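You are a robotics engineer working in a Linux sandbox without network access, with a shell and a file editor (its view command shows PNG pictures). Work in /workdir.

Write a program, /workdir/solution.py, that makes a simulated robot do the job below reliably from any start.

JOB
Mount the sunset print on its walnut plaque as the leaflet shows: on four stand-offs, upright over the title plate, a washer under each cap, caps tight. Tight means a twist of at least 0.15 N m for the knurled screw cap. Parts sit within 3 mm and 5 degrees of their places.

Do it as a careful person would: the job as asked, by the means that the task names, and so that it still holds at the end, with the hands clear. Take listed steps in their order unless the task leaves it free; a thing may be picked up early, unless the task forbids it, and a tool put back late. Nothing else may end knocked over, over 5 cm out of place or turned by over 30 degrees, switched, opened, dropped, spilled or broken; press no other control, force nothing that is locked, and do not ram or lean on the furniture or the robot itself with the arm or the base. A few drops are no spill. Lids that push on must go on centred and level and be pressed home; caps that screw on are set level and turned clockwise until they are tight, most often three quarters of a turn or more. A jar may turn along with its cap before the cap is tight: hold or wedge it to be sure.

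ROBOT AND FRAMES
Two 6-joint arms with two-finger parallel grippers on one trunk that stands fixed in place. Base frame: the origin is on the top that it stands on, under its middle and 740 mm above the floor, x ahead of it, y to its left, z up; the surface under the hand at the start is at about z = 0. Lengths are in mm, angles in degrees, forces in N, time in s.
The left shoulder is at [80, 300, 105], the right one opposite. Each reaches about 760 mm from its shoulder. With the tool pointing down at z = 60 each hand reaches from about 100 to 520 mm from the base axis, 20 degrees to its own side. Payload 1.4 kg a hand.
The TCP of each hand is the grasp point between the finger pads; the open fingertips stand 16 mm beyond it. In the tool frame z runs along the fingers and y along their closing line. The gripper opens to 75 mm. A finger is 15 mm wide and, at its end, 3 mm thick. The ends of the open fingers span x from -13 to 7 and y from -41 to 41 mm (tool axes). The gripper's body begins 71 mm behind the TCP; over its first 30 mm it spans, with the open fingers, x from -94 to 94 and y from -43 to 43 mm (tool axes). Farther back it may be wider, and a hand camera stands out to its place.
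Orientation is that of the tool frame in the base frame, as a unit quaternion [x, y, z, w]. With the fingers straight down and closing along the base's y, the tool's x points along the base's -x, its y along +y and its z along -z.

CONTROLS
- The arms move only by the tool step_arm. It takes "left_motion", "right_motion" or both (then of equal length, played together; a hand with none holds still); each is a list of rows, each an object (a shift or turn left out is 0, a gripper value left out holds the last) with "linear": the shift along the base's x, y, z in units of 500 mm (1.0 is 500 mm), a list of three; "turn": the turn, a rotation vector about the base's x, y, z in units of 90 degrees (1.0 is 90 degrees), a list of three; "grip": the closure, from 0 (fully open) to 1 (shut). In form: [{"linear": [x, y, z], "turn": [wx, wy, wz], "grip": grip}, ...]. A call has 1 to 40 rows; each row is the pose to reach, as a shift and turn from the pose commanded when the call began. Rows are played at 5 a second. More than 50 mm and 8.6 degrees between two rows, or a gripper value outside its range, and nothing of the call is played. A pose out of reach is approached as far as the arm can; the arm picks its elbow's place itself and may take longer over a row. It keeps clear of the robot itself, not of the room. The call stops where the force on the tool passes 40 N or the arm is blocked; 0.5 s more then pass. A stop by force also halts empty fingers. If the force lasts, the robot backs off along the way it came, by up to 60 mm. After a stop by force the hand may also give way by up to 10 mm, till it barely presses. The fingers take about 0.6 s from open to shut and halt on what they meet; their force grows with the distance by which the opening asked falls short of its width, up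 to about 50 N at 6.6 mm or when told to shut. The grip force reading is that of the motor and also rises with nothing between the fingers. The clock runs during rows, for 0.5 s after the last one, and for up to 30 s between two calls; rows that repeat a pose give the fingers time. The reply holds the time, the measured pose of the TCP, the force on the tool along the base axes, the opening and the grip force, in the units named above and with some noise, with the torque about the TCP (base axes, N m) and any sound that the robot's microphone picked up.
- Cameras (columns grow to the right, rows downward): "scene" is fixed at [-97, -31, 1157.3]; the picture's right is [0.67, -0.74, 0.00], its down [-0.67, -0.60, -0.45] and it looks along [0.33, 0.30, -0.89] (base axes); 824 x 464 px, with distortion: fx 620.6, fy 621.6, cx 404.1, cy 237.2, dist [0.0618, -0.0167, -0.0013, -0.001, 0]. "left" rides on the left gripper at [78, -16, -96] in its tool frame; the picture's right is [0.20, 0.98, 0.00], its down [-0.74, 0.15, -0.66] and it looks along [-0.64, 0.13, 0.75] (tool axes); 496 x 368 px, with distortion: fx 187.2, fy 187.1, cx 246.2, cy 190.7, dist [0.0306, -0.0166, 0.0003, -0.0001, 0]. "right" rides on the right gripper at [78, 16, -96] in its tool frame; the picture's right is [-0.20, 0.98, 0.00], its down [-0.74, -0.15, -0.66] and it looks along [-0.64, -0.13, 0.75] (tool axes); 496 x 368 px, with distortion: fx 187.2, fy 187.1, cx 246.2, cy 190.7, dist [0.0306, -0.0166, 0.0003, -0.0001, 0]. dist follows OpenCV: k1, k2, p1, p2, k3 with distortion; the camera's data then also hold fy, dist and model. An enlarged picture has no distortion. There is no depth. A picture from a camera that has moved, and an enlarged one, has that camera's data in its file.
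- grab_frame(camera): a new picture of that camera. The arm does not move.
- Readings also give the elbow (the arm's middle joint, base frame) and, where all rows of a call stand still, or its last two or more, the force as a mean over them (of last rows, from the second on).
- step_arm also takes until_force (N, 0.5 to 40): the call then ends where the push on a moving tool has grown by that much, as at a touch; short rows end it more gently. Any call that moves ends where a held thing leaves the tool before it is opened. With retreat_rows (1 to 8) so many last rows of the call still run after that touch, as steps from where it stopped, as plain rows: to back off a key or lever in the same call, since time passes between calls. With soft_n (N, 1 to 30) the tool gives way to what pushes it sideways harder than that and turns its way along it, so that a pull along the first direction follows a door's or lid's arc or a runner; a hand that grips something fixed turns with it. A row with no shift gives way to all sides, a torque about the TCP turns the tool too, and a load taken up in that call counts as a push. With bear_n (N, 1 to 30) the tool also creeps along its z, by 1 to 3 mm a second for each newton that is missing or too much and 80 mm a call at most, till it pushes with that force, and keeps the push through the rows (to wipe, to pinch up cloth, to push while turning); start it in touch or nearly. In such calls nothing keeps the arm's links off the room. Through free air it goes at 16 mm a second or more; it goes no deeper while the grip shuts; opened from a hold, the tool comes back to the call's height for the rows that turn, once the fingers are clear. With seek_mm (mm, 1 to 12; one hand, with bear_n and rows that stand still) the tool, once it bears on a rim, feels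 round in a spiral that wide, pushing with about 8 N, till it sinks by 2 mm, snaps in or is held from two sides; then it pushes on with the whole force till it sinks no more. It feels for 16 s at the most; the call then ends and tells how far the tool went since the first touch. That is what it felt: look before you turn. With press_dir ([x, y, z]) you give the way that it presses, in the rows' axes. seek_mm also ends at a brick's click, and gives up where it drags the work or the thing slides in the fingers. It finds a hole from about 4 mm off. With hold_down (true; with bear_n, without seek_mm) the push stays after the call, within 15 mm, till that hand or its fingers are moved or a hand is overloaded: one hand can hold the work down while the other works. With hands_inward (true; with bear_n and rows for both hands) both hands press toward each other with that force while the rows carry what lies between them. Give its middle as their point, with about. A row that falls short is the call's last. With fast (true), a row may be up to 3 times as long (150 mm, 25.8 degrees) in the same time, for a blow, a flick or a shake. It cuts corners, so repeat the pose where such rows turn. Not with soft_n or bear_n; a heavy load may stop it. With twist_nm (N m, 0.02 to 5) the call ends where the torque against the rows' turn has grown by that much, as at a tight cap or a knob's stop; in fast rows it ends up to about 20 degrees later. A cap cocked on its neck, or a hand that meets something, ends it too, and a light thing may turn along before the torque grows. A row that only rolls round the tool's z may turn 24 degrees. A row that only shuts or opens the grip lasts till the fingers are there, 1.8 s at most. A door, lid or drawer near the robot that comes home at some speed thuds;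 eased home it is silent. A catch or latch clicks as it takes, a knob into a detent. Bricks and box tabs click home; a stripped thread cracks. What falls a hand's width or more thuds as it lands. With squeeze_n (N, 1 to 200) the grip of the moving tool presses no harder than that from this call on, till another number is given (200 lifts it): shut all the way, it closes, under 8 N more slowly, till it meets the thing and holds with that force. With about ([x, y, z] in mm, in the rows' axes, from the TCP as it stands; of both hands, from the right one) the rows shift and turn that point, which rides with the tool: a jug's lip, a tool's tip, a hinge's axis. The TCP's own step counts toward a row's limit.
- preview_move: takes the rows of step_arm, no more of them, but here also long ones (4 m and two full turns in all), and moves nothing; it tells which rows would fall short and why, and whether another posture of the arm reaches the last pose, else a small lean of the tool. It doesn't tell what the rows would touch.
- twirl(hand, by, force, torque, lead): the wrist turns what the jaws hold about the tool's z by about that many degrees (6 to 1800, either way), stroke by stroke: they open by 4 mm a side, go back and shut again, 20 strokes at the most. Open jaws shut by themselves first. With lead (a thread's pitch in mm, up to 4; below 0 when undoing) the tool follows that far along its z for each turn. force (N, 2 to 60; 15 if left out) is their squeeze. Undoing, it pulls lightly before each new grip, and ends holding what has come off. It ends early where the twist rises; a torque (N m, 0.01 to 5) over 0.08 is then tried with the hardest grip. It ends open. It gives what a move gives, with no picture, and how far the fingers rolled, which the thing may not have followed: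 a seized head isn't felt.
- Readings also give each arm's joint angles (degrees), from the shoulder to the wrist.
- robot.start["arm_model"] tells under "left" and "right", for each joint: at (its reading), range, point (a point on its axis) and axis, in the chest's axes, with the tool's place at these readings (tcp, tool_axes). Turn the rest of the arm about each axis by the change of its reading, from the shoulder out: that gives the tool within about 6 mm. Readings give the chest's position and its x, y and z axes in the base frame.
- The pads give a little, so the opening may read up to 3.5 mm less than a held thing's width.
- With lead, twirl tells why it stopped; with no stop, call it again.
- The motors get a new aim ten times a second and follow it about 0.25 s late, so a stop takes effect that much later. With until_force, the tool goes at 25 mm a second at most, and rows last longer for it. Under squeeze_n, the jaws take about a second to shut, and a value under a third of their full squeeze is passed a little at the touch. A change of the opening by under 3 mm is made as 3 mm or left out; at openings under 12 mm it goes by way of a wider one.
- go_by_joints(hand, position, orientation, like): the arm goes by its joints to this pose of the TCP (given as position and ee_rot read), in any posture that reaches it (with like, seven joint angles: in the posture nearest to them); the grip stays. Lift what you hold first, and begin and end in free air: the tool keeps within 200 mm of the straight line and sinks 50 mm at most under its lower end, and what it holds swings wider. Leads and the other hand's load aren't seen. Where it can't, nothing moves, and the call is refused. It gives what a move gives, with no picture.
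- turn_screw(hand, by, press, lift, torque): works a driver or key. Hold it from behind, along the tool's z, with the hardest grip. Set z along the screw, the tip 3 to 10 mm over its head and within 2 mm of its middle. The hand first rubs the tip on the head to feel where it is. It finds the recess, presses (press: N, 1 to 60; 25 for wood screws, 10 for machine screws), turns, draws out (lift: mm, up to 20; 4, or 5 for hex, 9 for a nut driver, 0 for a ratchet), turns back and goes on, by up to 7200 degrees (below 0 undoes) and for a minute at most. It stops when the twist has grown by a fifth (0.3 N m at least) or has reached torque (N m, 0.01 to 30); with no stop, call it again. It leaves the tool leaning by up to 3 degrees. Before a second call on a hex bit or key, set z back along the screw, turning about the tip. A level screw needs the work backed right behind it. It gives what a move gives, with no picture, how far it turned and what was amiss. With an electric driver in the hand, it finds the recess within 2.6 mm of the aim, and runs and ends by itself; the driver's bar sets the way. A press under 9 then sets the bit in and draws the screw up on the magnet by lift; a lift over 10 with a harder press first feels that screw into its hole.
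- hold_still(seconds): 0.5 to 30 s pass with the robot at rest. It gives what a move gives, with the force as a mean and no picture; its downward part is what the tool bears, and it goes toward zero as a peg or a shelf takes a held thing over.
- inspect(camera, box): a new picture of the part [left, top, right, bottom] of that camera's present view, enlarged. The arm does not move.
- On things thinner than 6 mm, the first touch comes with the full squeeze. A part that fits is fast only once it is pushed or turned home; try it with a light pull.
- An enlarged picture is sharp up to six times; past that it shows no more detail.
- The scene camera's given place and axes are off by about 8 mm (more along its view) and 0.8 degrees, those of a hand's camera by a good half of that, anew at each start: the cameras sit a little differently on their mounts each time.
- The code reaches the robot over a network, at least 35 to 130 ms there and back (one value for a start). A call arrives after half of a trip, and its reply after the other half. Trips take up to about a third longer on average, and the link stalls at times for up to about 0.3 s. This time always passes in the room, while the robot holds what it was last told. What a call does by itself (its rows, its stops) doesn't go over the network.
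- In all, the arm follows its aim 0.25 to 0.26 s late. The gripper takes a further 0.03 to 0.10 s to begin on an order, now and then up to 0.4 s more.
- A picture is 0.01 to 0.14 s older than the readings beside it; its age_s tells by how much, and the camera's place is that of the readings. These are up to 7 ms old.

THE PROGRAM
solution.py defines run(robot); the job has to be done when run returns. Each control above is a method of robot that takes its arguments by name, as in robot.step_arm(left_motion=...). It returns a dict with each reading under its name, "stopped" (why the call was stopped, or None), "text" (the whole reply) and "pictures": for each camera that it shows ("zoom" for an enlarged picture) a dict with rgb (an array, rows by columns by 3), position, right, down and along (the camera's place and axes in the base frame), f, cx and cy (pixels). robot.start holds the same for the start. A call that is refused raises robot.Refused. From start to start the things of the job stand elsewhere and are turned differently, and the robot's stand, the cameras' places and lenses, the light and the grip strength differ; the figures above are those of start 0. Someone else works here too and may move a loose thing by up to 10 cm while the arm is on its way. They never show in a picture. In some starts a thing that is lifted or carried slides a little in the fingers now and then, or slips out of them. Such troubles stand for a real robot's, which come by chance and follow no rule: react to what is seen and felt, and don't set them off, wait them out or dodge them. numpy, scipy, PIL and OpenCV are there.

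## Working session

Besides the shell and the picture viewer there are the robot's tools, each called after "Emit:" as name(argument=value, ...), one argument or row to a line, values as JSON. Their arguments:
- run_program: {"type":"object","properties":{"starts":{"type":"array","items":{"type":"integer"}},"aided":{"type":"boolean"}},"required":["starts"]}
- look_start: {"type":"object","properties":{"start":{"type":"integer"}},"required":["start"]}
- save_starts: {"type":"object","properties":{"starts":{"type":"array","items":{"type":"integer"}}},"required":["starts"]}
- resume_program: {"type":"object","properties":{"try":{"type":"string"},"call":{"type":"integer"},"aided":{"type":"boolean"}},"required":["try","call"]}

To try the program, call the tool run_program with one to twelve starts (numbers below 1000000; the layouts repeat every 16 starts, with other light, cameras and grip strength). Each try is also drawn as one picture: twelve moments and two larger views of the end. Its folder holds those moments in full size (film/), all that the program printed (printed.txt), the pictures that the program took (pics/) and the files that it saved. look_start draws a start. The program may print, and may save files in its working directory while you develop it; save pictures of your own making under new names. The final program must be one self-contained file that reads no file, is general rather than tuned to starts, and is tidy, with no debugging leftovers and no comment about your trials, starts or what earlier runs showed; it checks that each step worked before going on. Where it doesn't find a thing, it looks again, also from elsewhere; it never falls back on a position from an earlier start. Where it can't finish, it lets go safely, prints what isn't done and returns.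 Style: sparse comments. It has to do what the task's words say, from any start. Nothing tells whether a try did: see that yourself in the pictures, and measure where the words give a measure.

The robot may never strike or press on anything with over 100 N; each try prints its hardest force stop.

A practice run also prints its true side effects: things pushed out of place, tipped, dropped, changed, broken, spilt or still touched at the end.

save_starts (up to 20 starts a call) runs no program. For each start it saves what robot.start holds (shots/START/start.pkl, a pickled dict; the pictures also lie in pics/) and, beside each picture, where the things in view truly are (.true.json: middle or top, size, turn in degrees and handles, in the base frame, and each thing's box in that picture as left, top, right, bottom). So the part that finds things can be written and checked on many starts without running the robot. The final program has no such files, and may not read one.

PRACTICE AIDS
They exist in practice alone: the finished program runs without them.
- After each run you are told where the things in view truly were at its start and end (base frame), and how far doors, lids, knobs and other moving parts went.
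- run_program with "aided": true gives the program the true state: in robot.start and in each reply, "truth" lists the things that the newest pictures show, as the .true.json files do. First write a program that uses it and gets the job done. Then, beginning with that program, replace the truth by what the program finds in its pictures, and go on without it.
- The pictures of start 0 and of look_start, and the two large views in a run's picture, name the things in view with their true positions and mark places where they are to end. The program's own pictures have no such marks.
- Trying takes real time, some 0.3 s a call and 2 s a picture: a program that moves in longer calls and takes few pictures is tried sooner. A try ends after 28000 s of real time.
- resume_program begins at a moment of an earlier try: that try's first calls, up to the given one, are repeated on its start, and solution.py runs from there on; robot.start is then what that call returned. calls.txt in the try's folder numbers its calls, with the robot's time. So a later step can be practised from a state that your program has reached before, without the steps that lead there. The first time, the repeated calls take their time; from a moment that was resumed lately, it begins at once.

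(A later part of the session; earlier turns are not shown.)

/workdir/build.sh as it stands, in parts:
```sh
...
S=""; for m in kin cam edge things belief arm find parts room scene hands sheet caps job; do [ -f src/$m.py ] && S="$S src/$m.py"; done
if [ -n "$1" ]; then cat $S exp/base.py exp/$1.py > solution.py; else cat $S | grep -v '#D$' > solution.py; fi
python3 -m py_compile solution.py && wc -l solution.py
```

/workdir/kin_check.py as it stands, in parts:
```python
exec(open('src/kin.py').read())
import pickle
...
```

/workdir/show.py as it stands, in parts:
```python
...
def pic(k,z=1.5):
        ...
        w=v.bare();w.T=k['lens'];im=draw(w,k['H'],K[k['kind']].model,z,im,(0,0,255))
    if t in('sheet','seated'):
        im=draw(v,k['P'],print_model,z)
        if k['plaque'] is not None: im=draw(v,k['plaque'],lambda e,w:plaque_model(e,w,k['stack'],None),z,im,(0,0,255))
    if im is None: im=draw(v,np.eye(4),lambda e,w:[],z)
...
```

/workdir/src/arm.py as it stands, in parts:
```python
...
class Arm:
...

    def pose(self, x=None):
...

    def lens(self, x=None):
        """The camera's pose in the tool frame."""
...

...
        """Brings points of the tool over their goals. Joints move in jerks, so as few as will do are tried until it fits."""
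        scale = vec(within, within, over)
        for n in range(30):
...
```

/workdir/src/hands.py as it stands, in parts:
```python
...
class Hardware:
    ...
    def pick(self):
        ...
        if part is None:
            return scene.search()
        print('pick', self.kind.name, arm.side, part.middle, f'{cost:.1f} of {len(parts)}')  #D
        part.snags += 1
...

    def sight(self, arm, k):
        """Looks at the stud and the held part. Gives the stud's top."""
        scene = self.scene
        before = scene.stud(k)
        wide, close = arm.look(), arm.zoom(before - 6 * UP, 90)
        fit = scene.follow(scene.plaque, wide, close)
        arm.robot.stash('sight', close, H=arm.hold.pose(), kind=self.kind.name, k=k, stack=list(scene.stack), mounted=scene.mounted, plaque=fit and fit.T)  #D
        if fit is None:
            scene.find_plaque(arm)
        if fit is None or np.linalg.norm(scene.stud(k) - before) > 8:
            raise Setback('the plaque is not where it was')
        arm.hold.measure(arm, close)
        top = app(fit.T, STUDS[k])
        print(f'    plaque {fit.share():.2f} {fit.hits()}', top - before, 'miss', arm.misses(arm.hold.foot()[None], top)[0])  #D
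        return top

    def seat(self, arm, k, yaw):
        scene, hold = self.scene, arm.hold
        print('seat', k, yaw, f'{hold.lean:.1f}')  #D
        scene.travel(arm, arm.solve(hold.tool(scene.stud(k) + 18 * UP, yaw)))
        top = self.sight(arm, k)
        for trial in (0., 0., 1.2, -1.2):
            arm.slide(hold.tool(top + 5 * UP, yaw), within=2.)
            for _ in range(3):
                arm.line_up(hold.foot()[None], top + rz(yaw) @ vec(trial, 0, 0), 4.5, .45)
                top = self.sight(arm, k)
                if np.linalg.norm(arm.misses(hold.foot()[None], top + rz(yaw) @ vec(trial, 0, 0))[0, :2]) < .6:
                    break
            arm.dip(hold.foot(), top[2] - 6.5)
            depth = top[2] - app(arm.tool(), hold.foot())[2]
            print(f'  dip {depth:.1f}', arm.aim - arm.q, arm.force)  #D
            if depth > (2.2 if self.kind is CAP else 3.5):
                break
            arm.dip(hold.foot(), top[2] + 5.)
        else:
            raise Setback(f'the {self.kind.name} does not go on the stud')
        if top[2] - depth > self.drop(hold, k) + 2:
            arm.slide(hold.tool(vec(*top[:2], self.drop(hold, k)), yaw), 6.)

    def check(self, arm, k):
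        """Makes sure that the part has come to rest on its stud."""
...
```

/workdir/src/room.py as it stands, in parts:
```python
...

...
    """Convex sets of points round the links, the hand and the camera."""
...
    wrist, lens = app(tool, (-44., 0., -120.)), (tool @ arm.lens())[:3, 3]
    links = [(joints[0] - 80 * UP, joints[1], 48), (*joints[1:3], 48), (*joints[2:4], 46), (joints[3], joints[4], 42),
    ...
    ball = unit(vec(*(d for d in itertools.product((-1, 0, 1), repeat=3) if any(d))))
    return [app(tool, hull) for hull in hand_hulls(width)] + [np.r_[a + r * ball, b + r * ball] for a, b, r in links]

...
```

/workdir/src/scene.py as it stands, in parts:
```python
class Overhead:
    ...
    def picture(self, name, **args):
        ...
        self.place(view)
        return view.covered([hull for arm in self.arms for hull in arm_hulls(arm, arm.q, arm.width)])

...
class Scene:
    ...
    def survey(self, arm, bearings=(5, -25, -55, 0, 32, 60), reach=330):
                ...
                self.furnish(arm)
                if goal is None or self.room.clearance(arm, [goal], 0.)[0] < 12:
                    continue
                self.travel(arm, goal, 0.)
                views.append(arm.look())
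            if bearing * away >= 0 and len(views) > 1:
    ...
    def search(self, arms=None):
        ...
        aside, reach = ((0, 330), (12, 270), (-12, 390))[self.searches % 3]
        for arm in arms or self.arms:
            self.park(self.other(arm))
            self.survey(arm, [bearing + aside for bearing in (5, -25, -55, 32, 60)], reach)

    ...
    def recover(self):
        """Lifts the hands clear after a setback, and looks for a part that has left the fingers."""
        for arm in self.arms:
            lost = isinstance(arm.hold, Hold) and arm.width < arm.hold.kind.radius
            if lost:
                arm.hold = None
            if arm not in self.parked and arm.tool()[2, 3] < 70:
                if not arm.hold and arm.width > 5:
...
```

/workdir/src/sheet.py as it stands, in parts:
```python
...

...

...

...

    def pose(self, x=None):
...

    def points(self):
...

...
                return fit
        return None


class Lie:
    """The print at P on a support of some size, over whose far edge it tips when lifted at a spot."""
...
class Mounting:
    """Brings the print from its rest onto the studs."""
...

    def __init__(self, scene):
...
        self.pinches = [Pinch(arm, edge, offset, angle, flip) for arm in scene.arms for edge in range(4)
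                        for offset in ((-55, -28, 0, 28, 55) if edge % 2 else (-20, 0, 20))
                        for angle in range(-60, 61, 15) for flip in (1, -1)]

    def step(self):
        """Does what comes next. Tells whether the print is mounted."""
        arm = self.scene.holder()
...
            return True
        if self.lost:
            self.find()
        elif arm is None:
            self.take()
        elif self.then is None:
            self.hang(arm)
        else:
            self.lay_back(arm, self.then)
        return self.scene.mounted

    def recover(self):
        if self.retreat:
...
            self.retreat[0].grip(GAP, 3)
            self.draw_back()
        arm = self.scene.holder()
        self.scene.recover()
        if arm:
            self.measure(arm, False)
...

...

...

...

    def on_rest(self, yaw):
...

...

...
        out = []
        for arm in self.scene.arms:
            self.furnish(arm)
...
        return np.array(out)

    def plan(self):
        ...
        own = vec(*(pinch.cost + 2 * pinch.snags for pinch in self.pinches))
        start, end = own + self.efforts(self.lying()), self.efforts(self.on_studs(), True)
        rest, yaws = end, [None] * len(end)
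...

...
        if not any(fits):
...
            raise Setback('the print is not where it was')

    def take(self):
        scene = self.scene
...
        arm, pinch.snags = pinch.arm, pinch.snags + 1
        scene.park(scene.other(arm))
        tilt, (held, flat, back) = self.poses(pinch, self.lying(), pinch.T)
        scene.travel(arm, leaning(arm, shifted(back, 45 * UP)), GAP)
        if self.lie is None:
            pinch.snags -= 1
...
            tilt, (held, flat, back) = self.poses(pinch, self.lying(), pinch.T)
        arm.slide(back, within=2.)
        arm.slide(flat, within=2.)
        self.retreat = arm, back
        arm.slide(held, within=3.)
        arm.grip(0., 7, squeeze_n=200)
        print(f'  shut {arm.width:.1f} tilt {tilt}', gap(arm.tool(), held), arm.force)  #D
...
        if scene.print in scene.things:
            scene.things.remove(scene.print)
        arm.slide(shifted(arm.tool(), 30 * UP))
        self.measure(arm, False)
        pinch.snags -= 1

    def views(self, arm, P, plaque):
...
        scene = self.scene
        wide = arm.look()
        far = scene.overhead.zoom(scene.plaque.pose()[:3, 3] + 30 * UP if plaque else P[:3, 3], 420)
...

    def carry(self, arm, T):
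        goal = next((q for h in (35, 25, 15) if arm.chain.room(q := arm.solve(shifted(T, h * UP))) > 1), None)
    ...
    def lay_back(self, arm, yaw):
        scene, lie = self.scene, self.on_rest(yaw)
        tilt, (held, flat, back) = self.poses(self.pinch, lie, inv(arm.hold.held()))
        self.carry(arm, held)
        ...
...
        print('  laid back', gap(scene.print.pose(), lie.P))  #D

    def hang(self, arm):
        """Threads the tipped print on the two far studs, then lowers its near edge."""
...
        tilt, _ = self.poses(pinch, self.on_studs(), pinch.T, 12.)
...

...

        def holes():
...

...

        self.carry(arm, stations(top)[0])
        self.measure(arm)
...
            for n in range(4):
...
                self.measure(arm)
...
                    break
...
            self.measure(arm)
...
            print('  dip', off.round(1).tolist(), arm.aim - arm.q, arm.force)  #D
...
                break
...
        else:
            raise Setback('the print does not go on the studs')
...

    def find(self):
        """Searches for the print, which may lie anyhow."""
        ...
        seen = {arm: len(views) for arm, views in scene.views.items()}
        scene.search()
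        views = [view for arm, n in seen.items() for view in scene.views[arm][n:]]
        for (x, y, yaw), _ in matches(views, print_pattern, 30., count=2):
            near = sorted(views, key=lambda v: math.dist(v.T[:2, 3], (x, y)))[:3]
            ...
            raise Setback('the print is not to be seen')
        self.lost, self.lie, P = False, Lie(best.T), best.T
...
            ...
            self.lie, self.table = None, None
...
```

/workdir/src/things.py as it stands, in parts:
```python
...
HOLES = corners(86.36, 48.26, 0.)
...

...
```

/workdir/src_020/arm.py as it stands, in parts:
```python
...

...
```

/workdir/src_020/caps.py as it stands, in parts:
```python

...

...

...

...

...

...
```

```bash
cd /workdir && grep -n '' runs/020*/printed.txt | sed -n '140,400p' | cut -c1-170 | grep -v '    cap ' | tail -110
```

```text
167:  stroke 3 w 20.7 turned 160 None [-0.08 -0.77  0.63  0.57 -1.06  1.58] [2.9 1.3 2.1] [0.04, -0.08, 0.11] [-0.84 -0.15  0.34]
169:  stroke 4 w 21.0 turned 160 None [-0.07 -0.49  0.56  0.53 -0.82  1.47] [2.3 0.2 2.1] [0.07, 0.06, 0.06] [-1.   -0.21  0.98]
171:  stroke 5 w 20.7 turned 160 None [-0.29 -0.72  0.57  0.58 -0.72  1.51] [2.7 0.7 0.3] [0.08, -0.01, 0.06] [-1.07  0.07  0.07]
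173:  stroke 6 w 20.7 turned 160 None [-0.26 -0.6   0.49  0.57 -0.83  1.17] [2.3 1.2 2. ] [-0.03, -0.09, 0.09] [-1.12  0.54  0.26]
175:  stroke 7 w 20.7 turned 160 None [-0.26 -0.4   0.37  0.76 -0.63  0.96] [3.4 2.2 2.3] [0.0, 0.03, 0.08] [-0.54 -0.33  0.13]
177:  stroke 8 w 21.0 turned 160 None [-0.34 -0.8   0.59  0.57 -0.71  1.42] [ 2.8  1.5 -1.2] [-0.01, -0.03, 0.14] [-1.12  0.18 -0.17]
179:  stroke 9 w 20.7 turned 160 None [-0.18 -0.7   0.38  0.96 -0.2   1.66] [ 3.  -0.2  0.2] [0.04, 0.07, 0.15] [-0.4  -1.91 -1.08]
181:  stroke 10 w 20.7 turned 159 None [-0.35 -0.73  0.43  0.96 -0.31  1.82] [3.  1.4 0.3] [0.01, -0.02, 0.16] [-0.32 -1.13 -0.97]
183:  stroke 11 w 20.7 turned 160 None [-0.26 -0.6   0.28  1.06 -0.27  1.71] [2.8 0.1 0.6] [0.0, 0.03, 0.1] [-0.39 -1.52 -1.19]
185:  stroke 12 w 20.7 turned 160 None [-0.18 -0.92  0.6   0.71 -0.19  1.64] [2.3 0.9 1.4] [0.03, -0.01, 0.13] [-0.32 -2.16 -0.87]
187:  stroke 13 w 20.7 turned 160 None [-0.09 -0.85  0.43  0.89 -0.38  1.68] [ 2.8  0.3 -0.1] [0.04, 0.01, 0.13] [-0.36 -2.64 -1.41]
188:pick cap left [161.66 498.89   6.  ] 0.5 of 3
189:  seen cap 0.89 [-2.18 -5.33  3.15] [0.04 0.   1.  ]
190:  shut 20.7 [ 1.43  0.67  0.43  0.14 -0.34  0.11] [-0.1  0.   0.4]
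191:seat 0 330 0.2
192:    held 0.94 [-1.95  0.98 14.63] [-1.65  0.98  2.21] 2.4
193:    plaque 0.82 210 [0.67 0.79 0.44] miss [ 0.56 -1.83 13.53]
194:    held 0.96 [-1.68  0.9  14.13] [-1.37  0.9   1.7 ] 2.0
195:    plaque 0.85 235 [0.42 0.49 0.51] miss [-0.52  0.48  3.83]
196:    held 0.96 [-1.69  0.91 14.14] [-1.39  0.91  1.71] 2.0
197:    plaque 0.85 236 [0.52 0.67 0.52] miss [-0.16  0.06  3.65]
198:  dip 4.6 [ 0.26  1.38  0.01  0.13 -0.57  0.99] [-1.2 -1.5  3.5]
199:tighten 0 left 0.0 [490] 17
202:  stroke 0 w 21.0 turned 160 None [-0.37 -0.82  0.45 -0.37 -0.64  1.61] [0.8 2.1 2.2] [-0.04, 0.01, 0.08] [-0.67 -0.22 -0.4 ]
204:  stroke 1 w 21.0 turned 160 None [-0.39 -0.93  0.32 -0.28 -0.52  1.33] [2.2 3.1 1.5] [0.02, 0.01, 0.06] [-0.54 -0.66 -1.58]
206:  stroke 2 w 20.7 turned 160 None [-0.38 -0.74  0.22 -0.27 -0.64  1.3 ] [2.2 3.1 1.7] [-0.08, 0.04, 0.06] [-1.17 -0.45 -0.99]
208:  stroke 3 w 20.7 turned 160 None [-0.38 -0.81  0.75 -0.66 -0.61  1.57] [1.4 1.8 2.4] [-0.02, -0.03, 0.07] [-0.33  0.07  0.95]
210:  stroke 4 w 21.0 turned 160 None [-0.39 -1.04  0.46 -0.32 -0.52  1.48] [1.6 2.6 1.1] [0.07, -0.1, 0.07] [-0.65 -0.05 -1.43]
212:  stroke 5 w 21.0 turned 160 None [-0.39 -0.83  0.33 -0.36 -0.61  1.19] [3.3 4.  1.6] [-0.02, 0.16, 0.06] [-1.25 -0.11 -0.91]
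214:  stroke 6 w 21.0 turned 160 None [-0.34 -1.02  0.43 -0.36 -0.29  1.14] [3.7 1.5 1.1] [0.08, 0.0, 0.08] [-0.41 -0.44 -1.48]
216:  stroke 7 w 21.0 turned 160 None [-0.45 -0.94  0.53 -0.54 -0.66  1.5 ] [1.5 1.4 1.8] [0.12, -0.05, 0.08] [-1.19 -0.32 -0.63]
218:  stroke 8 w 21.0 turned 159 None [-0.42 -0.73  0.32 -0.35 -0.69  2.01] [2.  3.2 2.2] [-0.07, 0.03, 0.2] [-1.79 -0.26 -0.4 ]
220:  stroke 9 w 20.7 turned 159 None [-0.12 -0.98  0.53 -0.19 -0.6   2.5 ] [2.4 1.7 1.8] [0.03, 0.05, 0.2] [ 1.19 -1.17 -0.87]
222:  stroke 10 w 20.7 turned 159 None [-0.29 -0.95  0.52 -0.13 -0.14  2.39] [1.6 2.6 1.5] [-0.02, 0.01, 0.19] [ 1.15 -0.78 -0.98]
224:  stroke 11 w 20.7 turned 159 None [-0.12 -0.8   0.2   0.11 -0.6   2.3 ] [2.9 1.6 1.7] [0.02, -0.02, 0.18] [ 1.32 -1.41 -1.51]
226:  stroke 12 w 20.7 turned 160 None [-0.16 -0.96  0.47 -0.16 -0.45  1.99] [3.4 2.6 0.5] [-0.02, 0.06, 0.14] [ 1.56 -1.39 -1.19]
228:  stroke 13 w 20.7 turned 159 None [-0.22 -1.13  0.57 -0.19 -0.27  2.17] [1.3 2.3 1.1] [0.07, -0.02, 0.18] [ 1.65 -1.34 -1.64]
229:pick cap left [156.48  76.38   6.  ] 0.9 of 2
230:  seen cap 0.90 [-0.13 -2.33  0.58] [-0.    0.01  1.  ]
231:  shut 21.0 [ 3.68 -5.32 -0.2  -0.9  -0.84  0.87] [ 2.4 -0.9  2.6]
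232:seat 2 90 0.4
233:    held 0.94 [-0.43  1.15 12.05] [0.08 1.15 0.38] 2.4
234:    plaque 0.86 194 [-1.05  1.09 -0.88] miss [-0.96 -0.88 15.93]
235:    held 0.85 [-0.03  1.1  11.67] [0.49 1.1  0.01] 1.4
236:    plaque 0.80 170 [-1.14  0.91 -0.59] miss [ 0.23 -0.54  3.85]
237:  dip 7.6 [-0.1   0.85  0.68 -0.43  0.48 -0.25] [-0.9  0.8  4.7]
238:tighten 2 left 0.0 [450] 17
241:  stroke 0 w 21.0 turned 160 None [-0.29 -0.97  0.68 -0.75 -0.8   1.74] [3.1 1.3 3.1] [-0.03, 0.04, 0.04] [-1.71  0.13  0.23]
243:  stroke 1 w 21.0 turned 160 None [-0.38 -1.15  0.69 -0.67 -0.68  1.47] [2.7 1.7 1.6] [0.0, -0.04, 0.08] [-1.32  0.87 -0.61]
245:  stroke 2 w 21.0 turned 160 None [-0.19 -0.98  0.58 -0.36 -0.34  1.75] [3.5 2.  2.2] [-0.04, -0.04, 0.08] [-0.47 -1.58 -0.54]
247:  stroke 3 w 21.0 turned 160 None [-0.29 -1.1   0.86 -0.77 -0.62  1.57] [1.9 0.4 1.8] [-0.06, -0.09, 0.06] [-0.7  -0.1   0.32]
249:  stroke 4 w 20.7 turned 160 None [-0.25 -0.93  0.65 -0.46 -0.6   1.37] [2.9 1.  2.4] [-0.04, 0.08, 0.07] [-0.29 -0.75  0.07]
251:  stroke 5 w 20.7 turned 160 None [-0.28 -0.9   0.49 -0.35 -0.68  1.23] [3.4 0.1 1.3] [0.0, 0.08, 0.09] [-0.56 -0.11 -0.43]
253:  stroke 6 w 21.0 turned 160 None [-0.32 -0.81  0.57 -0.36 -0.41  1.48] [3.9 0.5 3.6] [-0.05, -0.02, 0.02] [-0.36 -0.83  0.13]
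255:  stroke 7 w 20.7 turned 160 None [-0.31 -0.99  0.62 -0.44 -0.61  1.48] [ 1.  -0.5  1.7] [0.02, -0.11, 0.05] [-0.59 -0.2  -0.31]
257:  stroke 8 w 20.7 turned 160 None [-0.3  -1.    0.47 -0.18 -0.51  1.68] [3.4 0.9 2.1] [-0.04, 0.02, 0.04] [-0.37 -0.73 -1.15]
259:  stroke 9 w 21.0 turned 159 None [-0.46 -0.81  0.2   0.25 -0.27  1.91] [3.9 0.8 1.7] [0.0, 0.06, 0.21] [ 0.11 -0.7  -1.76]
261:  stroke 10 w 20.7 turned 159 None [-0.31 -1.08  0.6  -0.07 -0.34  2.57] [3.4 0.8 2.5] [-0.04, 0.09, 0.24] [ 0.29 -1.27 -1.13]
263:  stroke 11 w 20.7 turned 160 None [-0.35 -0.84  0.36  0.14 -0.17  1.86] [ 4.4 -0.3  1.5] [0.01, 0.12, 0.18] [ 0.64 -1.34 -1.16]
265:  stroke 12 w 20.7 turned 159 None [-0.45 -1.21  0.67 -0.09 -0.24  2.81] [3.8 0.6 1.7] [-0.02, -0.02, 0.25] [ 0.21 -0.98 -1.56]
267:  stroke 13 w 20.7 turned 159 None [-0.49 -1.04  0.48  0.05 -0.1   2.5 ] [3.1 1.3 1.3] [-0.05, -0.01, 0.25] [ 0.17 -0.95 -1.63]
268:pick cap left [487.74 138.84   6.  ] 1.1 of 1
269:  seen cap 0.89 [ 0.05 -3.09 -0.33] [ 0.03 -0.01  1.  ]
270:  shut 21.0 [ 1.66 -1.14 -2.3  -0.07  0.18 -0.03] [-0.9 -0.3  2.7]
271:seat 3 315 -0.6
272:    held 0.78 [-2.75  0.87 11.12] [-0.59  0.87  0.58] -0.5
273:    plaque 0.66 143 [0.42 2.19 0.87] miss [ 0.53 -2.62 13.21]
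274:    held 0.86 [-2.52  0.91 10.71] [-0.36  0.91  0.17] -0.8
275:    plaque 0.70 112 [0.62 1.59 0.53] miss [0.01 0.48 5.19]
276:  dip 1.9 [ 0.47  1.8  -1.26  0.03 -0.48 -0.57] [-4.7 -2.5  1.5]
277:    held 0.94 [-2.68  0.97 10.63] [-0.51  0.97  0.1 ] 0.5
278:    plaque 0.69 122 [0.61 1.14 0.47] miss [-0.12  0.39  2.84]
279:  dip 2.2 [-0.16  1.88 -1.28  0.93 -0.44 -0.58] [-4.1 -0.8  0.9]
280:    held 0.98 [-2.67  1.17 10.5 ] [-0.51  1.17 -0.03] -0.5
281:    plaque 0.67 123 [0.77 1.29 0.47] miss [ 1.05 -1.41  4.97]
282:  dip 5.2 [ 0.49  1.31 -1.42  1.07 -0.32 -0.33] [-2.6 -1.8 -1.6]
283:tighten 3 left 0.0 [480] 17
284:search 2
285:SETBACK the plaque is not where it was ['step', 'tighten', 'height']
286:tighten 3 left 0.0 [480] 17
287:search 3
288:SETBACK the plaque is not where it was ['step', 'tighten', 'height']
289:tighten 3 left 0.0 [480] 17
290:search 4
291:SETBACK the plaque is not where it was ['step', 'tighten', 'height']
292:tighten 3 left 0.0 [480] 17
294:search 5
295:SETBACK no clear path ['step', 'tighten', 'height', 'find_plaque', 'search', 'survey', 'travel']
296:tighten 3 left 0.0 [480] 17
297:search 6
298:SETBACK the plaque is not where it was ['step', 'tighten', 'height']
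299:tighten 3 left 0.0 [480] 17
300:search 7
301:SETBACK the plaque is not where it was ['step', 'tighten', 'height']
302:tighten 3 left 0.0 [480] 17
304:search 8
305:SETBACK no clear path ['step', 'tighten', 'height', 'find_plaque', 'search', 'survey', 'travel']
306:tighten 3 left 0.0 [480] 17
307:search 9
308:SETBACK the plaque is not where it was ['step', 'tighten', 'height']
309:tighten 3 left 0.0 [480] 17
310:search 10
311:SETBACK the plaque is not where it was ['step', 'tighten', 'height']
312:tighten 3 left 0.0 [480] 17
314:search 11
315:SETBACK no clear path ['step', 'tighten', 'height', 'find_plaque', 'search', 'survey', 'travel']
316:tighten 3 left 0.0 [480] 17
317:search 12
318:SETBACK the plaque is not where it was ['step', 'tighten', 'height']
319:Not done: the caps (the plaque is not where it was).
```

```bash
cd /workdir && cat > p1.py <<'EOF'
from ed import *
P='src/sheet.py'
cut(P,'class Sheet:','class Lie:','''class Sheet(Thing):
    """The print as it rides on a carrier, an arm or the plaque. The belief keeps how it has shifted about a pivot."""
    weight, top = 2., 60.

    def __init__(self, at, carrier, T, pivot, sigma):
        self.belief, self.model, self.at, self.uses = carrier.belief, print_model, at, np.r_[at, carrier.at]
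        self.carrier, self.T, self.pivot = carrier, T, pivot
        self.belief.reset(at, np.zeros(6), sigma)

    def held(self, x=None):
        return self.T @ moved(pose(p=self.pivot), (self.belief.x if x is None else x)[self.at]) @ pose(p=-self.pivot)

    def pose(self, x=None):
        return self.carrier.pose(x) @ self.held(x)

    def points(self):
        return app(self.held(), SHEET)

    def locate(self, view, turns=(0.,)):
        """Learns from this picture, trying the print turned by these angles about the pivot. Gives the fit or None."""
        for turn in turns:
            fit = self.measure(view, None, self.pose() @ pose(rz(turn), self.pivot) @ pose(p=-self.pivot))
            print(f'      sheet {turn} {fit.share():.2f} {fit.hits()}', gap(fit.T, self.pose()))  #D
            if self.accept(fit):
                return fit
        return None


''')
cut(P,'    YAWS = np.arange','    def on_studs','''    YAWS, SLIP = np.arange(0., 360., 15.), vec(6., 6., .5, 1.5, 1.5, 3.)

    def __init__(self, scene):
        self.scene, self.at = scene, scene.belief.add(np.zeros(6), np.ones(6))
        self.lie, self.table, self.pinch, self.then, self.retreat, self.lost = None, None, None, None, None, False
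        self.pinches = [Pinch(arm, edge, offset, angle, flip) for arm in scene.arms for edge in range(4)
                        for offset in ((-55, -28, 0, 28, 55) if edge % 2 else (-20, 0, 20))
                        for angle in range(-60, 61, 15) for flip in (1, -1)]

    def step(self):
        """Does what comes next. Tells whether the print is mounted."""
        arm = self.scene.holder()
        if self.scene.mounted:
            return True
        if self.lost:
            self.find()
        elif arm is None:
            self.take()
        elif self.then is None:
            self.hang(arm)
        else:
            self.lay_back(arm, self.then)
        return self.scene.mounted

    def recover(self):
        if self.retreat:
            self.lost = not self.scene.mounted
            self.retreat[0].grip(GAP, 3)
            self.draw_back()
        arm = self.scene.holder()
        self.scene.recover()
        if arm:
            self.measure(arm, False)
            self.pinch.snags += 1
            if self.pinch.snags > 2:
                self.then = self.way_back()

    def give_up(self):
        if arm := self.scene.holder():
            self.lay_back(arm, self.way_back())

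    def way_back(self):
        """The yaw at which the held print is most easily laid on its rest."""
        self.furnish(self.pinch.arm)
        return min(self.YAWS, key=lambda yaw: self.effort(self.pinch, self.on_rest(yaw))[0])

''')
sub(P,'''    def on_studs(self, z=47., plaque=None):
        return Lie((self.scene.plaque.pose() if plaque is None else plaque) @ pose(p=vec(*SEAT[:2], z)))
''','''    def on_studs(self, z=47.):
        return Lie(self.scene.plaque.pose() @ pose(p=vec(*SEAT[:2], z)))
''')
sub(P,'''    def efforts(self, lie, scale=16.):
        out = []
        for arm in self.scene.arms:
            self.furnish(arm)
            out += [self.effort(pinch, lie, scale)[0] for pinch in self.pinches if pinch.arm is arm]
        return np.array(out)
''','''    def awkward(self, pinch, lie, tilt):
        """The cost of threading the print with a folded wrist, or with the arm between it and the fixed camera."""
        arm, overhead = pinch.arm, self.scene.overhead
        held = lie.stations(lie.hinge(pinch.spot), tilt, pinch.T, pinch.spot)[0]
        q = arm.solve(held)
        overhead.place(overhead.given)
        view = overhead.given.covered(arm_hulls(arm, q, 1.))
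        rim = app(held @ inv(pinch.T), np.concatenate([e.P for e in print_model(UP, None)]))
        return (max(0., abs(q[4]) - 55) / 15) ** 2 + (max(0., .75 - view.clear(view.project(rim)).mean()) / .2) ** 2

    def efforts(self, lie, threading=False):
        out = []
        for arm in self.scene.arms:
            self.furnish(arm)
            for pinch in (p for p in self.pinches if p.arm is arm):
                cost, tilt = self.effort(pinch, lie, 12. if threading else 16.)
                out.append(cost + (self.awkward(pinch, lie, tilt) if threading and tilt else 0.))
        return np.array(out)
''')
sub(P,"self.efforts(self.on_studs(), 12.)","self.efforts(self.on_studs(), True)")
cut(P,'    def take(self):','    def carry(self','''    def confirm(self, arm):
        """Looks whether the print still lies on its rest as believed, and notes it if the two have been moved."""
        scene, before = self.scene, self.scene.print.pose()
        wide, far = arm.look(), scene.overhead.zoom(before[:3, 3], 420)
        fits = [scene.print.watch(view) for view in (far, wide)]
        print('  print seen', [fit and (round(fit.share(), 2), int(fit.hits())) for fit in fits], gap(scene.print.pose(), before))  #D
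        if not any(fits):
            self.lost, self.table = not scene.print.find([scene.overhead.look(), wide]), None
            scene.rest = scene.print.pose() @ inv(before) @ scene.rest
            raise Setback('the print is not where it was')

    def take(self):
        scene = self.scene
        self.pinch, self.then = pinch, _ = self.plan()
        arm, pinch.snags = pinch.arm, pinch.snags + 1
        scene.park(scene.other(arm))
        tilt, (held, flat, back) = self.poses(pinch, self.lying(), pinch.T)
        scene.travel(arm, leaning(arm, shifted(back, 45 * UP)), GAP)
        if self.lie is None:
            pinch.snags -= 1
            self.confirm(arm)
            pinch.snags += 1
            tilt, (held, flat, back) = self.poses(pinch, self.lying(), pinch.T)
        arm.slide(back, within=2.)
        arm.slide(flat, within=2.)
        self.retreat = arm, back
        arm.slide(held, within=3.)
        arm.grip(0., 7, squeeze_n=200)
        print(f'  shut {arm.width:.1f} tilt {tilt}', gap(arm.tool(), held), arm.force)  #D
        arm.hold, self.retreat = Sheet(self.at, arm, inv(pinch.T), pinch.spot, self.SLIP), None
        if scene.print in scene.things:
            scene.things.remove(scene.print)
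        arm.slide(shifted(arm.tool(), 30 * UP))
        self.measure(arm, False)
        pinch.snags -= 1

    def views(self, arm, P, plaque):
        """Pictures of the print near P from overhead and from the hand. If asked, the plaque is looked at as well."""
        scene = self.scene
        wide = arm.look()
        far = scene.overhead.zoom(scene.plaque.pose()[:3, 3] + 30 * UP if plaque else P[:3, 3], 420)
        if plaque:
            scene.belief.loosen(scene.plaque.at, NUDGE)
            fits = [scene.plaque.watch(view.covered([app(P, SHEET * (1.04, 1.06, 1.))])) for view in (far, wide)]
            print('    plaque', [fit and (round(fit.share(), 2), int(fit.hits())) for fit in fits])  #D
            if not any(fits):
                scene.find_plaque(arm)
                raise Setback('the plaque is not where it was')
        for view in (far, wide):
            view.source.place(view)
        return far, wide.bare().covered(arm.hulls())

    def measure(self, arm, plaque=True):
        """Finds how the print sits in the fingers."""
        sheet = arm.hold
        sheet.belief.loosen(self.at, self.SLIP * (.1, .1, .2, .2, .2, .1))
        views = self.views(arm, sheet.pose(), plaque)
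        for turns in (0.,), (0., 7., -7., 15., -15.):
            fits = [sheet.locate(view, turns) for view in views]
            if fits[0] or fits[1] and (turns[1:] or sheet.shown(views[0]) < 40):
                break
            sheet.belief.loosen(self.at, self.SLIP * 1.5)
        for view in views: arm.robot.stash('sheet', view, P=sheet.pose(), plaque=self.scene.plaque.pose(), stack=list(self.scene.stack))  #D
        print('    sheet', sheet.belief.x[self.at])  #D
        if not any(fits):
            arm.hold, self.lost = None, True
            raise Setback('the print is not in the fingers')

''')
sub(P,"self.poses(arm.hold.pinch, lie, inv(arm.hold.T))","self.poses(self.pinch, lie, inv(arm.hold.held()))")
sub(P,'''        scene.follow(scene.print, arm.look())
        print('  laid back\'''','''        self.confirm(arm)
        print('  laid back\'''')
cut(P,'    def hang(self, arm):','    def find(self):','''    def hang(self, arm):
        """Threads the tipped print on the two far studs, then lowers its near edge."""
        scene, sheet, pinch, top = self.scene, arm.hold, self.pinch, STUDS[0, 2]
        tilt, _ = self.poses(pinch, self.on_studs(), pinch.T, 12.)
        hinge = self.on_studs().hinge(pinch.spot)
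        far, seeming = np.abs(app(inv(hinge) @ self.on_studs().P, HOLES)[:, 0]) < 1, np.zeros(3)

        def stations(z):
            lie = self.on_studs(z)
            return lie.stations(lie.hinge(pinch.spot), tilt, inv(sheet.held()), pinch.spot)

        def holes():
            return app(sheet.held(), HOLES[far] - .5 * UP)

        def studs():
            return app(scene.plaque.pose(), STUDS[far]) + seeming

        self.carry(arm, stations(top)[0])
        self.measure(arm)
        for trial in (0., 0., 0., 1.5, -1.5):
            arm.slide(stations(top + 9)[0], within=3.)
            for n in range(4):
                arm.line_up(holes(), studs() + trial * hinge[:3, 0], 8., .9, 4.)
                self.measure(arm)
                off = arm.misses(holes(), studs() + trial * hinge[:3, 0])
                print('    off', off.round(1).tolist(), arm.q)  #D
                if np.linalg.norm(off[:, :2], axis=1).max() < 1.1 + .1 * n:
                    break
            arm.dip(holes()[off[:, 2].argmax()], studs()[0, 2] - 7.)
            self.measure(arm)
            off = app(arm.tool(), holes()) - studs()
            print('  dip', off.round(1).tolist(), arm.aim - arm.q, arm.force)  #D
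            if off[:, 2].max() < -3.:
                break
            # a hole rests on its stud, so any height that it seems to have is an error in depth of the fixed camera
            sight = studs().mean(0) - scene.overhead.camera()[:3, 3]
            seeming += sight / sight[2] * np.clip(off[:, 2].max(), -2., 2.)
            arm.dip(holes().mean(0), top + 9.)
        else:
            raise Setback('the print does not go on the studs')
        _, flat, back = stations(47.)
        self.let_go(arm, flat, back)
        for _ in range(4):
            P = self.seated(arm, far)
            if scene.mounted:
                break
            aside = (app(scene.plaque.pose(), STUDS) - app(P, HOLES))[~far].mean(0) * (1, 1, 0)
            arm.slide(shifted(flat, 19 * UP), 6.)
            flat, back = (shifted(T, np.clip(aside, -4, 4)) for T in (flat, back))
            arm.slide(shifted(flat, 19 * UP), within=1.)
            arm.slide(flat, 5.)
        self.lie, self.retreat = Lie(P), (arm, back)
        self.draw_back()

    def seated(self, arm, far):
        """Finds the print on the studs, and notes it as mounted if it lies on the stand-offs."""
        scene, pivot, tries = self.scene, HOLES[far].mean(0), []
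        views = self.views(arm, self.on_studs(SEAT[2]).P, True)
        for rise in (0., 11.3):
            tilt = rotv(unit(np.cross(UP, pivot)) * math.degrees(rise / np.linalg.norm(2 * pivot)))
            T = pose(tilt, SEAT + pivot) @ pose(p=-pivot)
            sheet = Sheet(self.at, scene.plaque, T, pivot, (1., 1., .7, .5, .5, 1.))
            fits = [sheet.measure(view) for view in views]
            tries.append((sum(fit.hits() for fit in fits), T))
            print('  seated?', rise, [(round(f.share(), 2), int(f.hits()), gap(f.T, sheet.pose())) for f in fits])  #D
        sheet = Sheet(self.at, scene.plaque, max(tries, key=lambda t: t[0])[1], pivot, (1.5, 1.5, 1.5, 1.5, 1.5, 1.5))
        fits = [sheet.locate(view) for view in views]
        off = app(sheet.held(), HOLES) - STUDS
        print('  holes', off.round(1).tolist())  #D
        for view in views: arm.robot.stash('seated', view, P=sheet.pose(), plaque=scene.plaque.pose(), stack=list(self.scene.stack))  #D
        if any(fits) and off[:, 2].max() < -5 and np.abs(off[:, :2]).max() < 4:
            scene.mounted, scene.stack = True, [SEAT[2]] * 4
        return sheet.pose()

''')
sub(P,'''        self.lost, self.lie, P = False, Lie(best.T), best.T
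        if P[2, 2] > .999 and abs(P[2, 3] - PRINT[2]) < 3 and scene.support(P[:3, 3]) != PLAQUE[2]:
''','''        self.lost, self.lie, P = False, Lie(best.T), best.T
        off = app(P, HOLES) - app(scene.plaque.pose(), STUDS)
        if off[:, 2].max() < -5 and np.abs(off[:, :2]).max() < 4:
            scene.mounted, scene.stack = True, [SEAT[2]] * 4
        elif P[2, 2] > .998 and abs(P[2, 3] - PRINT[2]) < 4 and scene.support(P[:3, 3]) != PLAQUE[2]:
''')
A='src/arm.py'
sub(A,'''    def lens(self, x=None):''','''    def pose(self, x=None):
        return self.tool(x=x)

    def lens(self, x=None):''')
sub(A,'''    def line_up(self, points, goals, height, within):''','''    def line_up(self, points, goals, height, within, over=2.5):''')
sub(A,"vec(within, within, 2.5)","vec(within, within, over)")
R='src/room.py'
cut(R,'def arm_hulls(arm):','    wrist, lens','''def arm_hulls(arm, q, width):
    """Convex sets of points round the links, the hand and the camera."""
    errors, tool = arm.belief.x[arm.at], arm.tool(q)
    joints = [F[:3, 3] + errors[:3] for F in arm.chain.frames(q + errors[3:9])]
''')
sub(R,"    return arm.hulls() + [np.r_","    return [app(tool, hull) for hull in hand_hulls(width)] + [np.r_")
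sub('src/scene.py',"arm_hulls(arm)]","arm_hulls(arm, arm.q, arm.width)]")
sub('src/things.py',"REST, SEAT = vec(60., 40., 40.), vec(0., 8.7, 40.)","REST, SEAT, NUDGE = vec(60., 40., 40.), vec(0., 8.7, 40.), vec(.3, .3, .1)")
EOF
python3 p1.py && echo ok
```

```text
ok
```

```bash
cd /workdir && cat > p2.py <<'EOF'
from ed import *
sub('src/sheet.py',"np.clip(off[:, 2].max(), -2., 2.)","np.clip(min(off[:, 2], key=abs), -2., 2.)")
H='src/hands.py'
cut(H,'    def sight(self, arm, k):',None,'''    def sight(self, arm, k):
        """Looks at the stud and the held part."""
        if arm.width < self.kind.radius:
            raise Setback(f'the {self.kind.name} has left the fingers')
        close = self.scene.sight(arm, k)
        arm.hold.measure(arm, close)
        arm.robot.stash('sight', close, H=arm.hold.held(), kind=self.kind.name, k=k, stack=list(self.scene.stack), mounted=self.scene.mounted, plaque=self.scene.plaque.pose())  #D
        print('    miss', arm.misses(arm.hold.foot()[None], self.scene.stud(k))[0])  #D

    def seat(self, arm, k, yaw):
        scene, hold = self.scene, arm.hold
        print('seat', k, yaw, f'{hold.lean:.1f}')  #D
        scene.travel(arm, arm.solve(hold.tool(scene.stud(k) + 18 * UP, yaw)))
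        self.sight(arm, k)
        for trial in (0., 0., 1.2, -1.2):
            aside = rz(yaw) @ vec(trial, 0, 0)
            arm.slide(hold.tool(scene.stud(k) + 5 * UP, yaw), within=2.)
            for _ in range(3):
                arm.line_up(hold.foot()[None], scene.stud(k) + aside, 4.5, .45)
                self.sight(arm, k)
                if np.linalg.norm(arm.misses(hold.foot()[None], scene.stud(k) + aside)[0, :2]) < .6:
                    break
            top = scene.stud(k)
            for depth in (6.5, 9.):
                arm.dip(hold.foot(), top[2] - depth)
                z = app(arm.tool(), hold.foot())[2]
                print(f'  dip {top[2] - z:.1f}', arm.aim - arm.q, arm.force)  #D
                if z < top[2] - 4.2:
                    if z > self.drop(hold, k) + 2:
                        arm.slide(hold.tool(vec(*top[:2], self.drop(hold, k)), yaw), 6.)
                    return
            arm.dip(hold.foot(), top[2] + 5.)
        raise Setback(f'the {self.kind.name} does not go on the stud')

    def height(self, arm, k, close, z, play):
        """How high the middle of the part on this stud is, about z; None if the picture shows no such part."""
        T = pose(p=vec(*self.scene.stud(k)[:2], z))
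        fit = track([close], self.kind.model, T, doubt(play, 1.), (20, 10, 5, 2))
        arm.robot.stash('check', close, T=fit.T, kind=self.kind.name)  #D
        print(f'  check {fit.share():.2f} {fit.hits()} z {fit.T[2, 3]:.1f}', gap(fit.T, T))  #D
        return fit.T[2, 3] if fit.share() > .5 and np.linalg.norm(gap(fit.T, T)[:2]) < 4 else None

    def check(self, arm, k):
        """Makes sure that the part has come to rest on its stud, if need be from a second place."""
        scene, z = self.scene, self.scene.stack[k] + self.kind.height / 2
        self.studs.remove(k)
        scene.stack[k] += self.kind.height
        if self.height(arm, k, arm.zoom(scene.stud(k), 75), z, (1.5, 1.5, .7)) is None:
            for turn in (50., -50.):
                goal = leaning(arm, pose(rz(turn) @ arm.tool()[:3, :3], arm.tool()[:3, 3] + 10 * UP), 12.)
                scene.furnish(arm)
                if goal is not None and scene.room.clearance(arm, [goal], arm.width)[0] > 10:
                    scene.travel(arm, goal)
                    break
            if self.height(arm, k, scene.sight(arm, k), z, (1., 1., .7)) is None:
                self.missing(arm, k, z - self.kind.height / 2)

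    def missing(self, arm, k, stack):
        self.studs.append(k)
        self.scene.stack[k] = stack
        self.scene.search([arm])
        raise Setback(f'the {self.kind.name} is not on its stud')
''')
sub(H,'''    def recover(self):
        self.scene.recover()

    def seating''','''    def recover(self):
        self.scene.recover()

    def give_up(self):
        if arm := self.scene.holder():
            self.set_down(arm)

    def seating''')
sub(H,'''            return scene.search()
''','''            scene.search()
            raise Setback(f'no {self.kind.name} can be seen and reached')
''')
S='src/scene.py'
sub(S,'''    def recover(self):
        """Lifts the hands clear after a setback, and looks for a part that has left the fingers."""
        for arm in self.arms:
            lost = isinstance(arm.hold, Hold) and arm.width < arm.hold.kind.radius
            if lost:
                arm.hold = None
            if arm not in self.parked and arm.tool()[2, 3] < 70:
                if not arm.hold and arm.width > 5:
                    arm.grip(max(arm.width, OPEN), 3)
                arm.follow([leaning(arm, shifted(arm.tool(), h * UP), 0.) for h in (10, 20, 35)], 12.)
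            if lost:
                self.search([arm])
''','''    def sight(self, arm, k):
        """Learns where the hand stands to this stud. Gives a close picture of the stud."""
        before = self.stud(k)
        self.belief.loosen(self.plaque.at, NUDGE)
        wide, close = arm.look(), arm.zoom(before - 6 * UP, 90)
        fit = self.follow(self.plaque, wide, close)
        print('    plaque', fit and (round(fit.share(), 2), int(fit.hits())), self.stud(k) - before, self.belief.x[arm.at[21:]])  #D
        if fit is None:
            arm.robot.stash('lost', wide, plaque=self.plaque.pose(), stack=list(self.stack), mounted=self.mounted)  #D
            self.find_plaque(arm)
        if fit is None or np.linalg.norm(self.stud(k) - before) > 8:
            raise Setback('the plaque is not where it was')
        arm.place(close)
        return close

    def lift(self, arm):
        """Takes a hand that is down among the things out of them."""
        if arm not in self.parked and arm.tool()[2, 3] < 70:
            if not arm.hold and arm.width > 5:
                arm.grip(max(arm.width, OPEN), 3)
            arm.follow([leaning(arm, shifted(arm.tool(), h * UP), 0.) for h in (10, 20, 35)], 12.)

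    def recover(self):
        """Lifts the hands clear after a setback, and looks for a part that has left the fingers."""
        for arm in self.arms:
            lost = isinstance(arm.hold, Hold) and arm.width < arm.hold.kind.radius
            if lost:
                arm.hold = None
            self.lift(arm)
            if lost:
                self.search([arm])
''')
sub(S,'''        for arm in arms or self.arms:
            self.park(self.other(arm))
''','''        for arm in self.arms:
            self.lift(arm)
        for arm in arms or self.arms:
            self.park(self.other(arm))
''')
sub(S,'''                if goal is None or self.room.clearance(arm, [goal], 0.)[0] < 12:
                    continue
                self.travel(arm, goal, 0.)
''','''                width = arm.width if arm.hold else 0.
                if goal is None or self.room.clearance(arm, [goal], width, arm.hold)[0] < 12:
                    continue
                self.travel(arm, goal, width)
''')
sub('src/parts.py','''    return soft(light(b) - light(a), .04, .25) * soft(a.max(-1), 125, 100)''',
 '''    bluer = soft(tint(b)[1] - tint(a)[1], .04, .15) * is_hills(b)
    return np.maximum(soft(light(b) - light(a), .04, .25), bluer) * soft(a.max(-1), 125, 100)''')
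open('src/caps.py','w').write('''

class Caps(Hardware):
    """Sets the caps on the studs and screws them down."""
    START, HOME, WIDE, THREAD, TWIST = 52.6, 49., 34., 1300., .25

    def __init__(self, scene):
        super().__init__(scene, CAP)
        self.loose, self.turned, self.first = None, 0., None

    def step(self):
        if self.loose is None:
            super().step()
        else:
            self.tighten(self.loose)
            self.loose = None
        return not self.studs and self.loose is None

    def check(self, arm, k):
        self.studs.remove(k)
        self.loose, self.turned, self.first = k, 0., None
        self.scene.stack[k] = self.START + CAP.height / 2

    def around(self, k, yaw, lean=0., z=51.5):
        R = down(yaw, lean)
        return pose(R, vec(*self.scene.stud(k)[:2], z) - R @ PAD)

    def arc(self, arm, k, lean):
        """The longest run of yaws, clockwise, through which this arm can turn the cap."""
        self.scene.furnish(arm, self.scene.stud(k), idle=False)
        best, run, roll = [], [], None
        for yaw in range(720, 0, -10):
            T = self.around(k, yaw, lean)
            if self.scene.strain(arm, [T], self.WIDE, 4.) > 1.2:
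                run = []
                continue
            roll, last = arm.solve(T)[5], roll
            run = (run if run and abs(roll - last) < 40 else []) + [yaw]
            best = max(best, run, key=len)
        spare = max(0, len(best) - 21) // 2
        return best[spare:spare + 21]

    def swing(self, arm, k, lean, start, end, z, pace, **options):
        """Turns the hand about the stud."""
        yaws = np.linspace(start, end, int(abs(end - start) / 2.5) + 2)
        arm.follow([arm.solve(self.around(k, yaw, lean, z)) for yaw in yaws], pace, **options)

    def stroke(self, arm, k, lean, start, end, hard):
        """Grips the cap, turns it and goes back. A light grip slips on a seated cap; a hard one is stopped by the twist."""
        arm.grip(0., 5, squeeze_n=200 if hard else 20)
        if abs(arm.width + 1 - 2 * CAP.radius) > 3:
            raise Setback('the fingers missed the cap')
        resisted = False
        try:
            self.swing(arm, k, lean, start, end, 50., *((18.,) if hard else (85.,)), **({'twist_nm': self.TWIST} if hard else {'fast': True}))
        except Stopped as why:
            print('   stop:', why)  #D
            resisted = True
        turned = (start - heading(-arm.tool()[:3, 0]) + 30) % 360 - 30
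        print(f'  stroke {hard} w {arm.width:.1f} turned {turned:.0f} of {self.turned:.0f}', arm.aim - arm.q, arm.force, arm.torque, app(arm.tool(), PAD) - self.scene.stud(k))  #D
        self.turned += turned
        arm.grip(self.WIDE, 3)
        self.swing(arm, k, lean, start - turned, start, 51.5, 85., fast=True)
        return resisted and hard

    def level(self, arm, k):
        z = self.height(arm, k, self.scene.sight(arm, k), self.START - 3.6 * min(1., self.turned / self.THREAD), (.6, .6, 3.))
        self.first = self.first or z
        return z

    def tighten(self, k):
        scene = self.scene
        ways = [(arm, lean, self.arc(arm, k, lean)) for arm in scene.arms for lean in (0., 12., -12.)]
        arm, lean, yaws = max(ways, key=lambda w: min(len(w[2]), 15) - abs(w[1]) / 3 - 2 * (w[0] in scene.parked))
        print('tighten', k, arm.side, lean, yaws[:1], len(yaws))  #D
        if len(yaws) < 4:
            raise Setback('there is no room to turn a cap')
        scene.park(scene.other(arm))
        scene.travel(arm, leaning(arm, self.around(k, yaws[0], lean, 85.)), self.WIDE)
        seen, self.first = self.level(arm, k), self.first
        arm.slide(self.around(k, yaws[0], lean), within=1.5)
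        if self.level(arm, k) is None and seen is None:
            self.loose = None
            self.missing(arm, k, SEAT[2] + WASHER.height)
        for n in itertools.count(1):
            if self.turned > 2 * self.THREAD:
                raise Setback('a cap does not get tight')
            if EXPERIMENT and self.turned > 1500 and len(self.studs) == 3: experiment(self, arm, k, lean, yaws[0]); self.turned = 1499.  #D
            hard = self.turned > self.THREAD and not (EXPERIMENT and len(self.studs) == 3 and self.turned != 1499.)
            tight = self.stroke(arm, k, lean, yaws[0], max(yaws[-1], yaws[0] - 100) if hard else yaws[-1], hard)
            if tight or n % 3 == 0:
                z = self.level(arm, k)
                if tight and z and (z < self.first - 2 or z < self.HOME + 1.5):
                    break
            arm.slide(self.around(k, yaws[0], lean), within=2.)
        scene.stack[k] = self.HOME + CAP.height / 2
        arm.slide(shifted(arm.tool(), 30 * UP))
''')
J='src/job.py'
sub(J,'''            scene.search()
            return False
''','''            scene.search()
            raise Setback('the plaque or the print is not to be seen')
''')
sub(J,'''    def recover(self):
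        self.scene.recover()
''','''    def recover(self):
        self.scene.recover()

    def give_up(self):
        pass
''')
sub(J,"trouble, last = False, 'the parts were not found'\n    for _ in range(30):","trouble, last = False, 'too many tries'\n    for _ in range(40):")
cut(J,'    if stages:\n        print(f','def run','''    if stages:
        print(f'Not done: {", ".join(name for name, _ in stages)} ({why}).')
        with contextlib.suppress(Setback, scene.robot.Refused):
            stages[0][1].recover()
        with contextlib.suppress(Setback, scene.robot.Refused):
            stages[0][1].give_up()
    for arm in scene.arms:
        with contextlib.suppress(Setback, scene.robot.Refused):
            scene.lift(arm)
            scene.park(arm)


''')
sub('src/kin.py','import copy','import contextlib\nimport copy')
sub('show.py',"plaque_model(e,w,k['stack'],None)","plaque_model(e,w,k['stack'],False)")
sub('show.py',"    if t in('sheet','seated'):","    if t=='lost': im=draw(v,k['plaque'],lambda e,w:plaque_model(e,w,k['stack'],k['mounted']),z)\n    if t in('sheet','seated'):")
open('exp/base.py','a').write('''EXPERIMENT=False
def experiment(S,arm,k,lean,y0):
    for sq,way in((20,1),(32,1),(200,1),(200,-1)):
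        a=y0-30*(way<0)
        if way<0: S.swing(arm,k,lean,y0,a,51.5,45.)
        arm.grip(0.,5,squeeze_n=sq);out=[];g=arm.robot.log[-1]['out'][arm.side+'_grip_force']
        for d in(1,2,3,4,6,9,14):
            arm.follow([arm.solve(S.around(k,a-way*d,lean,51.))],45.)
            out.append((d,round(wrap(a-heading(-arm.tool()[:3,0])),1),round((arm.aim-arm.q)[5],2),round(arm.torque[2],2)))
        print('  EXP',sq,way,g,' '.join(f'[{a:.0f} {b:.1f} {c:.2f} {d:.2f}]' for a,b,c,d in out))
        arm.grip(S.WIDE,3)
        S.swing(arm,k,lean,a-way*14,y0,51.5,45.)
''')
open('exp/fullx.py','w').write('UNTIL=0\nEXPERIMENT=True\ndef main(r): real_run(r)\n')
EOF
python3 p2.py && ./build.sh fullx && cat replay.py | head -60
```

```text
2463 solution.py
"""python3 -i style: exec(open('replay.py').read()); G=replay(dir) -> globals of solution, G['FR'] = frames at the stop"""
import json,pickle,glob,os,sys,time,traceback,cv2,numpy as np
from tile import tile
np.set_printoptions(precision=2,suppress=True,linewidth=170)
def loadpic(path):
    d=json.load(open(path[:-4]+'.json'));d['rgb']=cv2.imread(path)[:,:,::-1].copy();return d
class End(BaseException): pass
class Replay:
    class Refused(Exception): pass
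    def __init__(s,d,upto=None):
        s.L=pickle.load(open(d+'/log.pkl','rb'));s.i=0;s.upto=upto or len(s.L)-1
        s.start=dict(s.L[0]['out']);s.start['pictures']={c:loadpic(f'{d}/pics/000_{c}.png') for c in ('left','right','scene')}
        s.files=[f for f in sorted(glob.glob(d+'/pics/*.png'),key=lambda f:int(os.path.basename(f).split('_')[0])) if '/000_' not in f]
    def __getattr__(s,n):
        def f(**k):
            s.i+=1
            if s.i>s.upto: raise End('end of log')
            e=s.L[s.i]
            if e['name']!=n: raise End(f'call {s.i}: {n} instead of {e["name"]}')
            if e['out'] is None: raise s.Refused('refused')
            o=dict(e['out']);o['pictures']={}
            if n in('grab_frame','inspect'): o['pictures']={'p':loadpic(s.files.pop(0))}
            return o
        return f
def replay(d,upto=None,src='/workdir/solution.py'):
    d=os.path.abspath(d);G={'__name__':'sol'};exec(compile(open(src).read(),src,'exec'),G);r=Replay(d,upto);FR={}
    os.makedirs('/tmp/rp',exist_ok=True);os.chdir('/tmp/rp')
    try: G['run'](r)
    except (End,Exception) as e:
        if isinstance(e,End): print('--',e)
        else: traceback.print_exc(limit=-3)
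        tb=e.__traceback__
        while tb: FR[tb.tb_frame.f_code.co_name]=tb.tb_frame.f_locals;tb=tb.tb_next
    os.chdir('/workdir');G['FR']=FR
    return G
def draw(v,T,model,z=2,im=None,col=(255,255,0)):
    if im is None: im=cv2.resize((v.rgb[:,:,::-1]*(.6+.4*v.open[...,None])).astype(np.uint8),None,fx=z,fy=z,interpolation=cv2.INTER_CUBIC)
    M=np.linalg.inv(v.T)@T;eye=np.linalg.inv(M)[:3,3]
    for e in model(eye,v):
        if not len(e.P):continue
        P,_=e.seen_from(eye);px=v.pix(P@M[:3,:3].T+M[:3,3])
        for p in px[v.clear(px)]: cv2.circle(im,tuple(np.round(((p+.5)*z-.5)*16).astype(int).tolist()),14,col,-1,cv2.LINE_AA,4)
    return im
```

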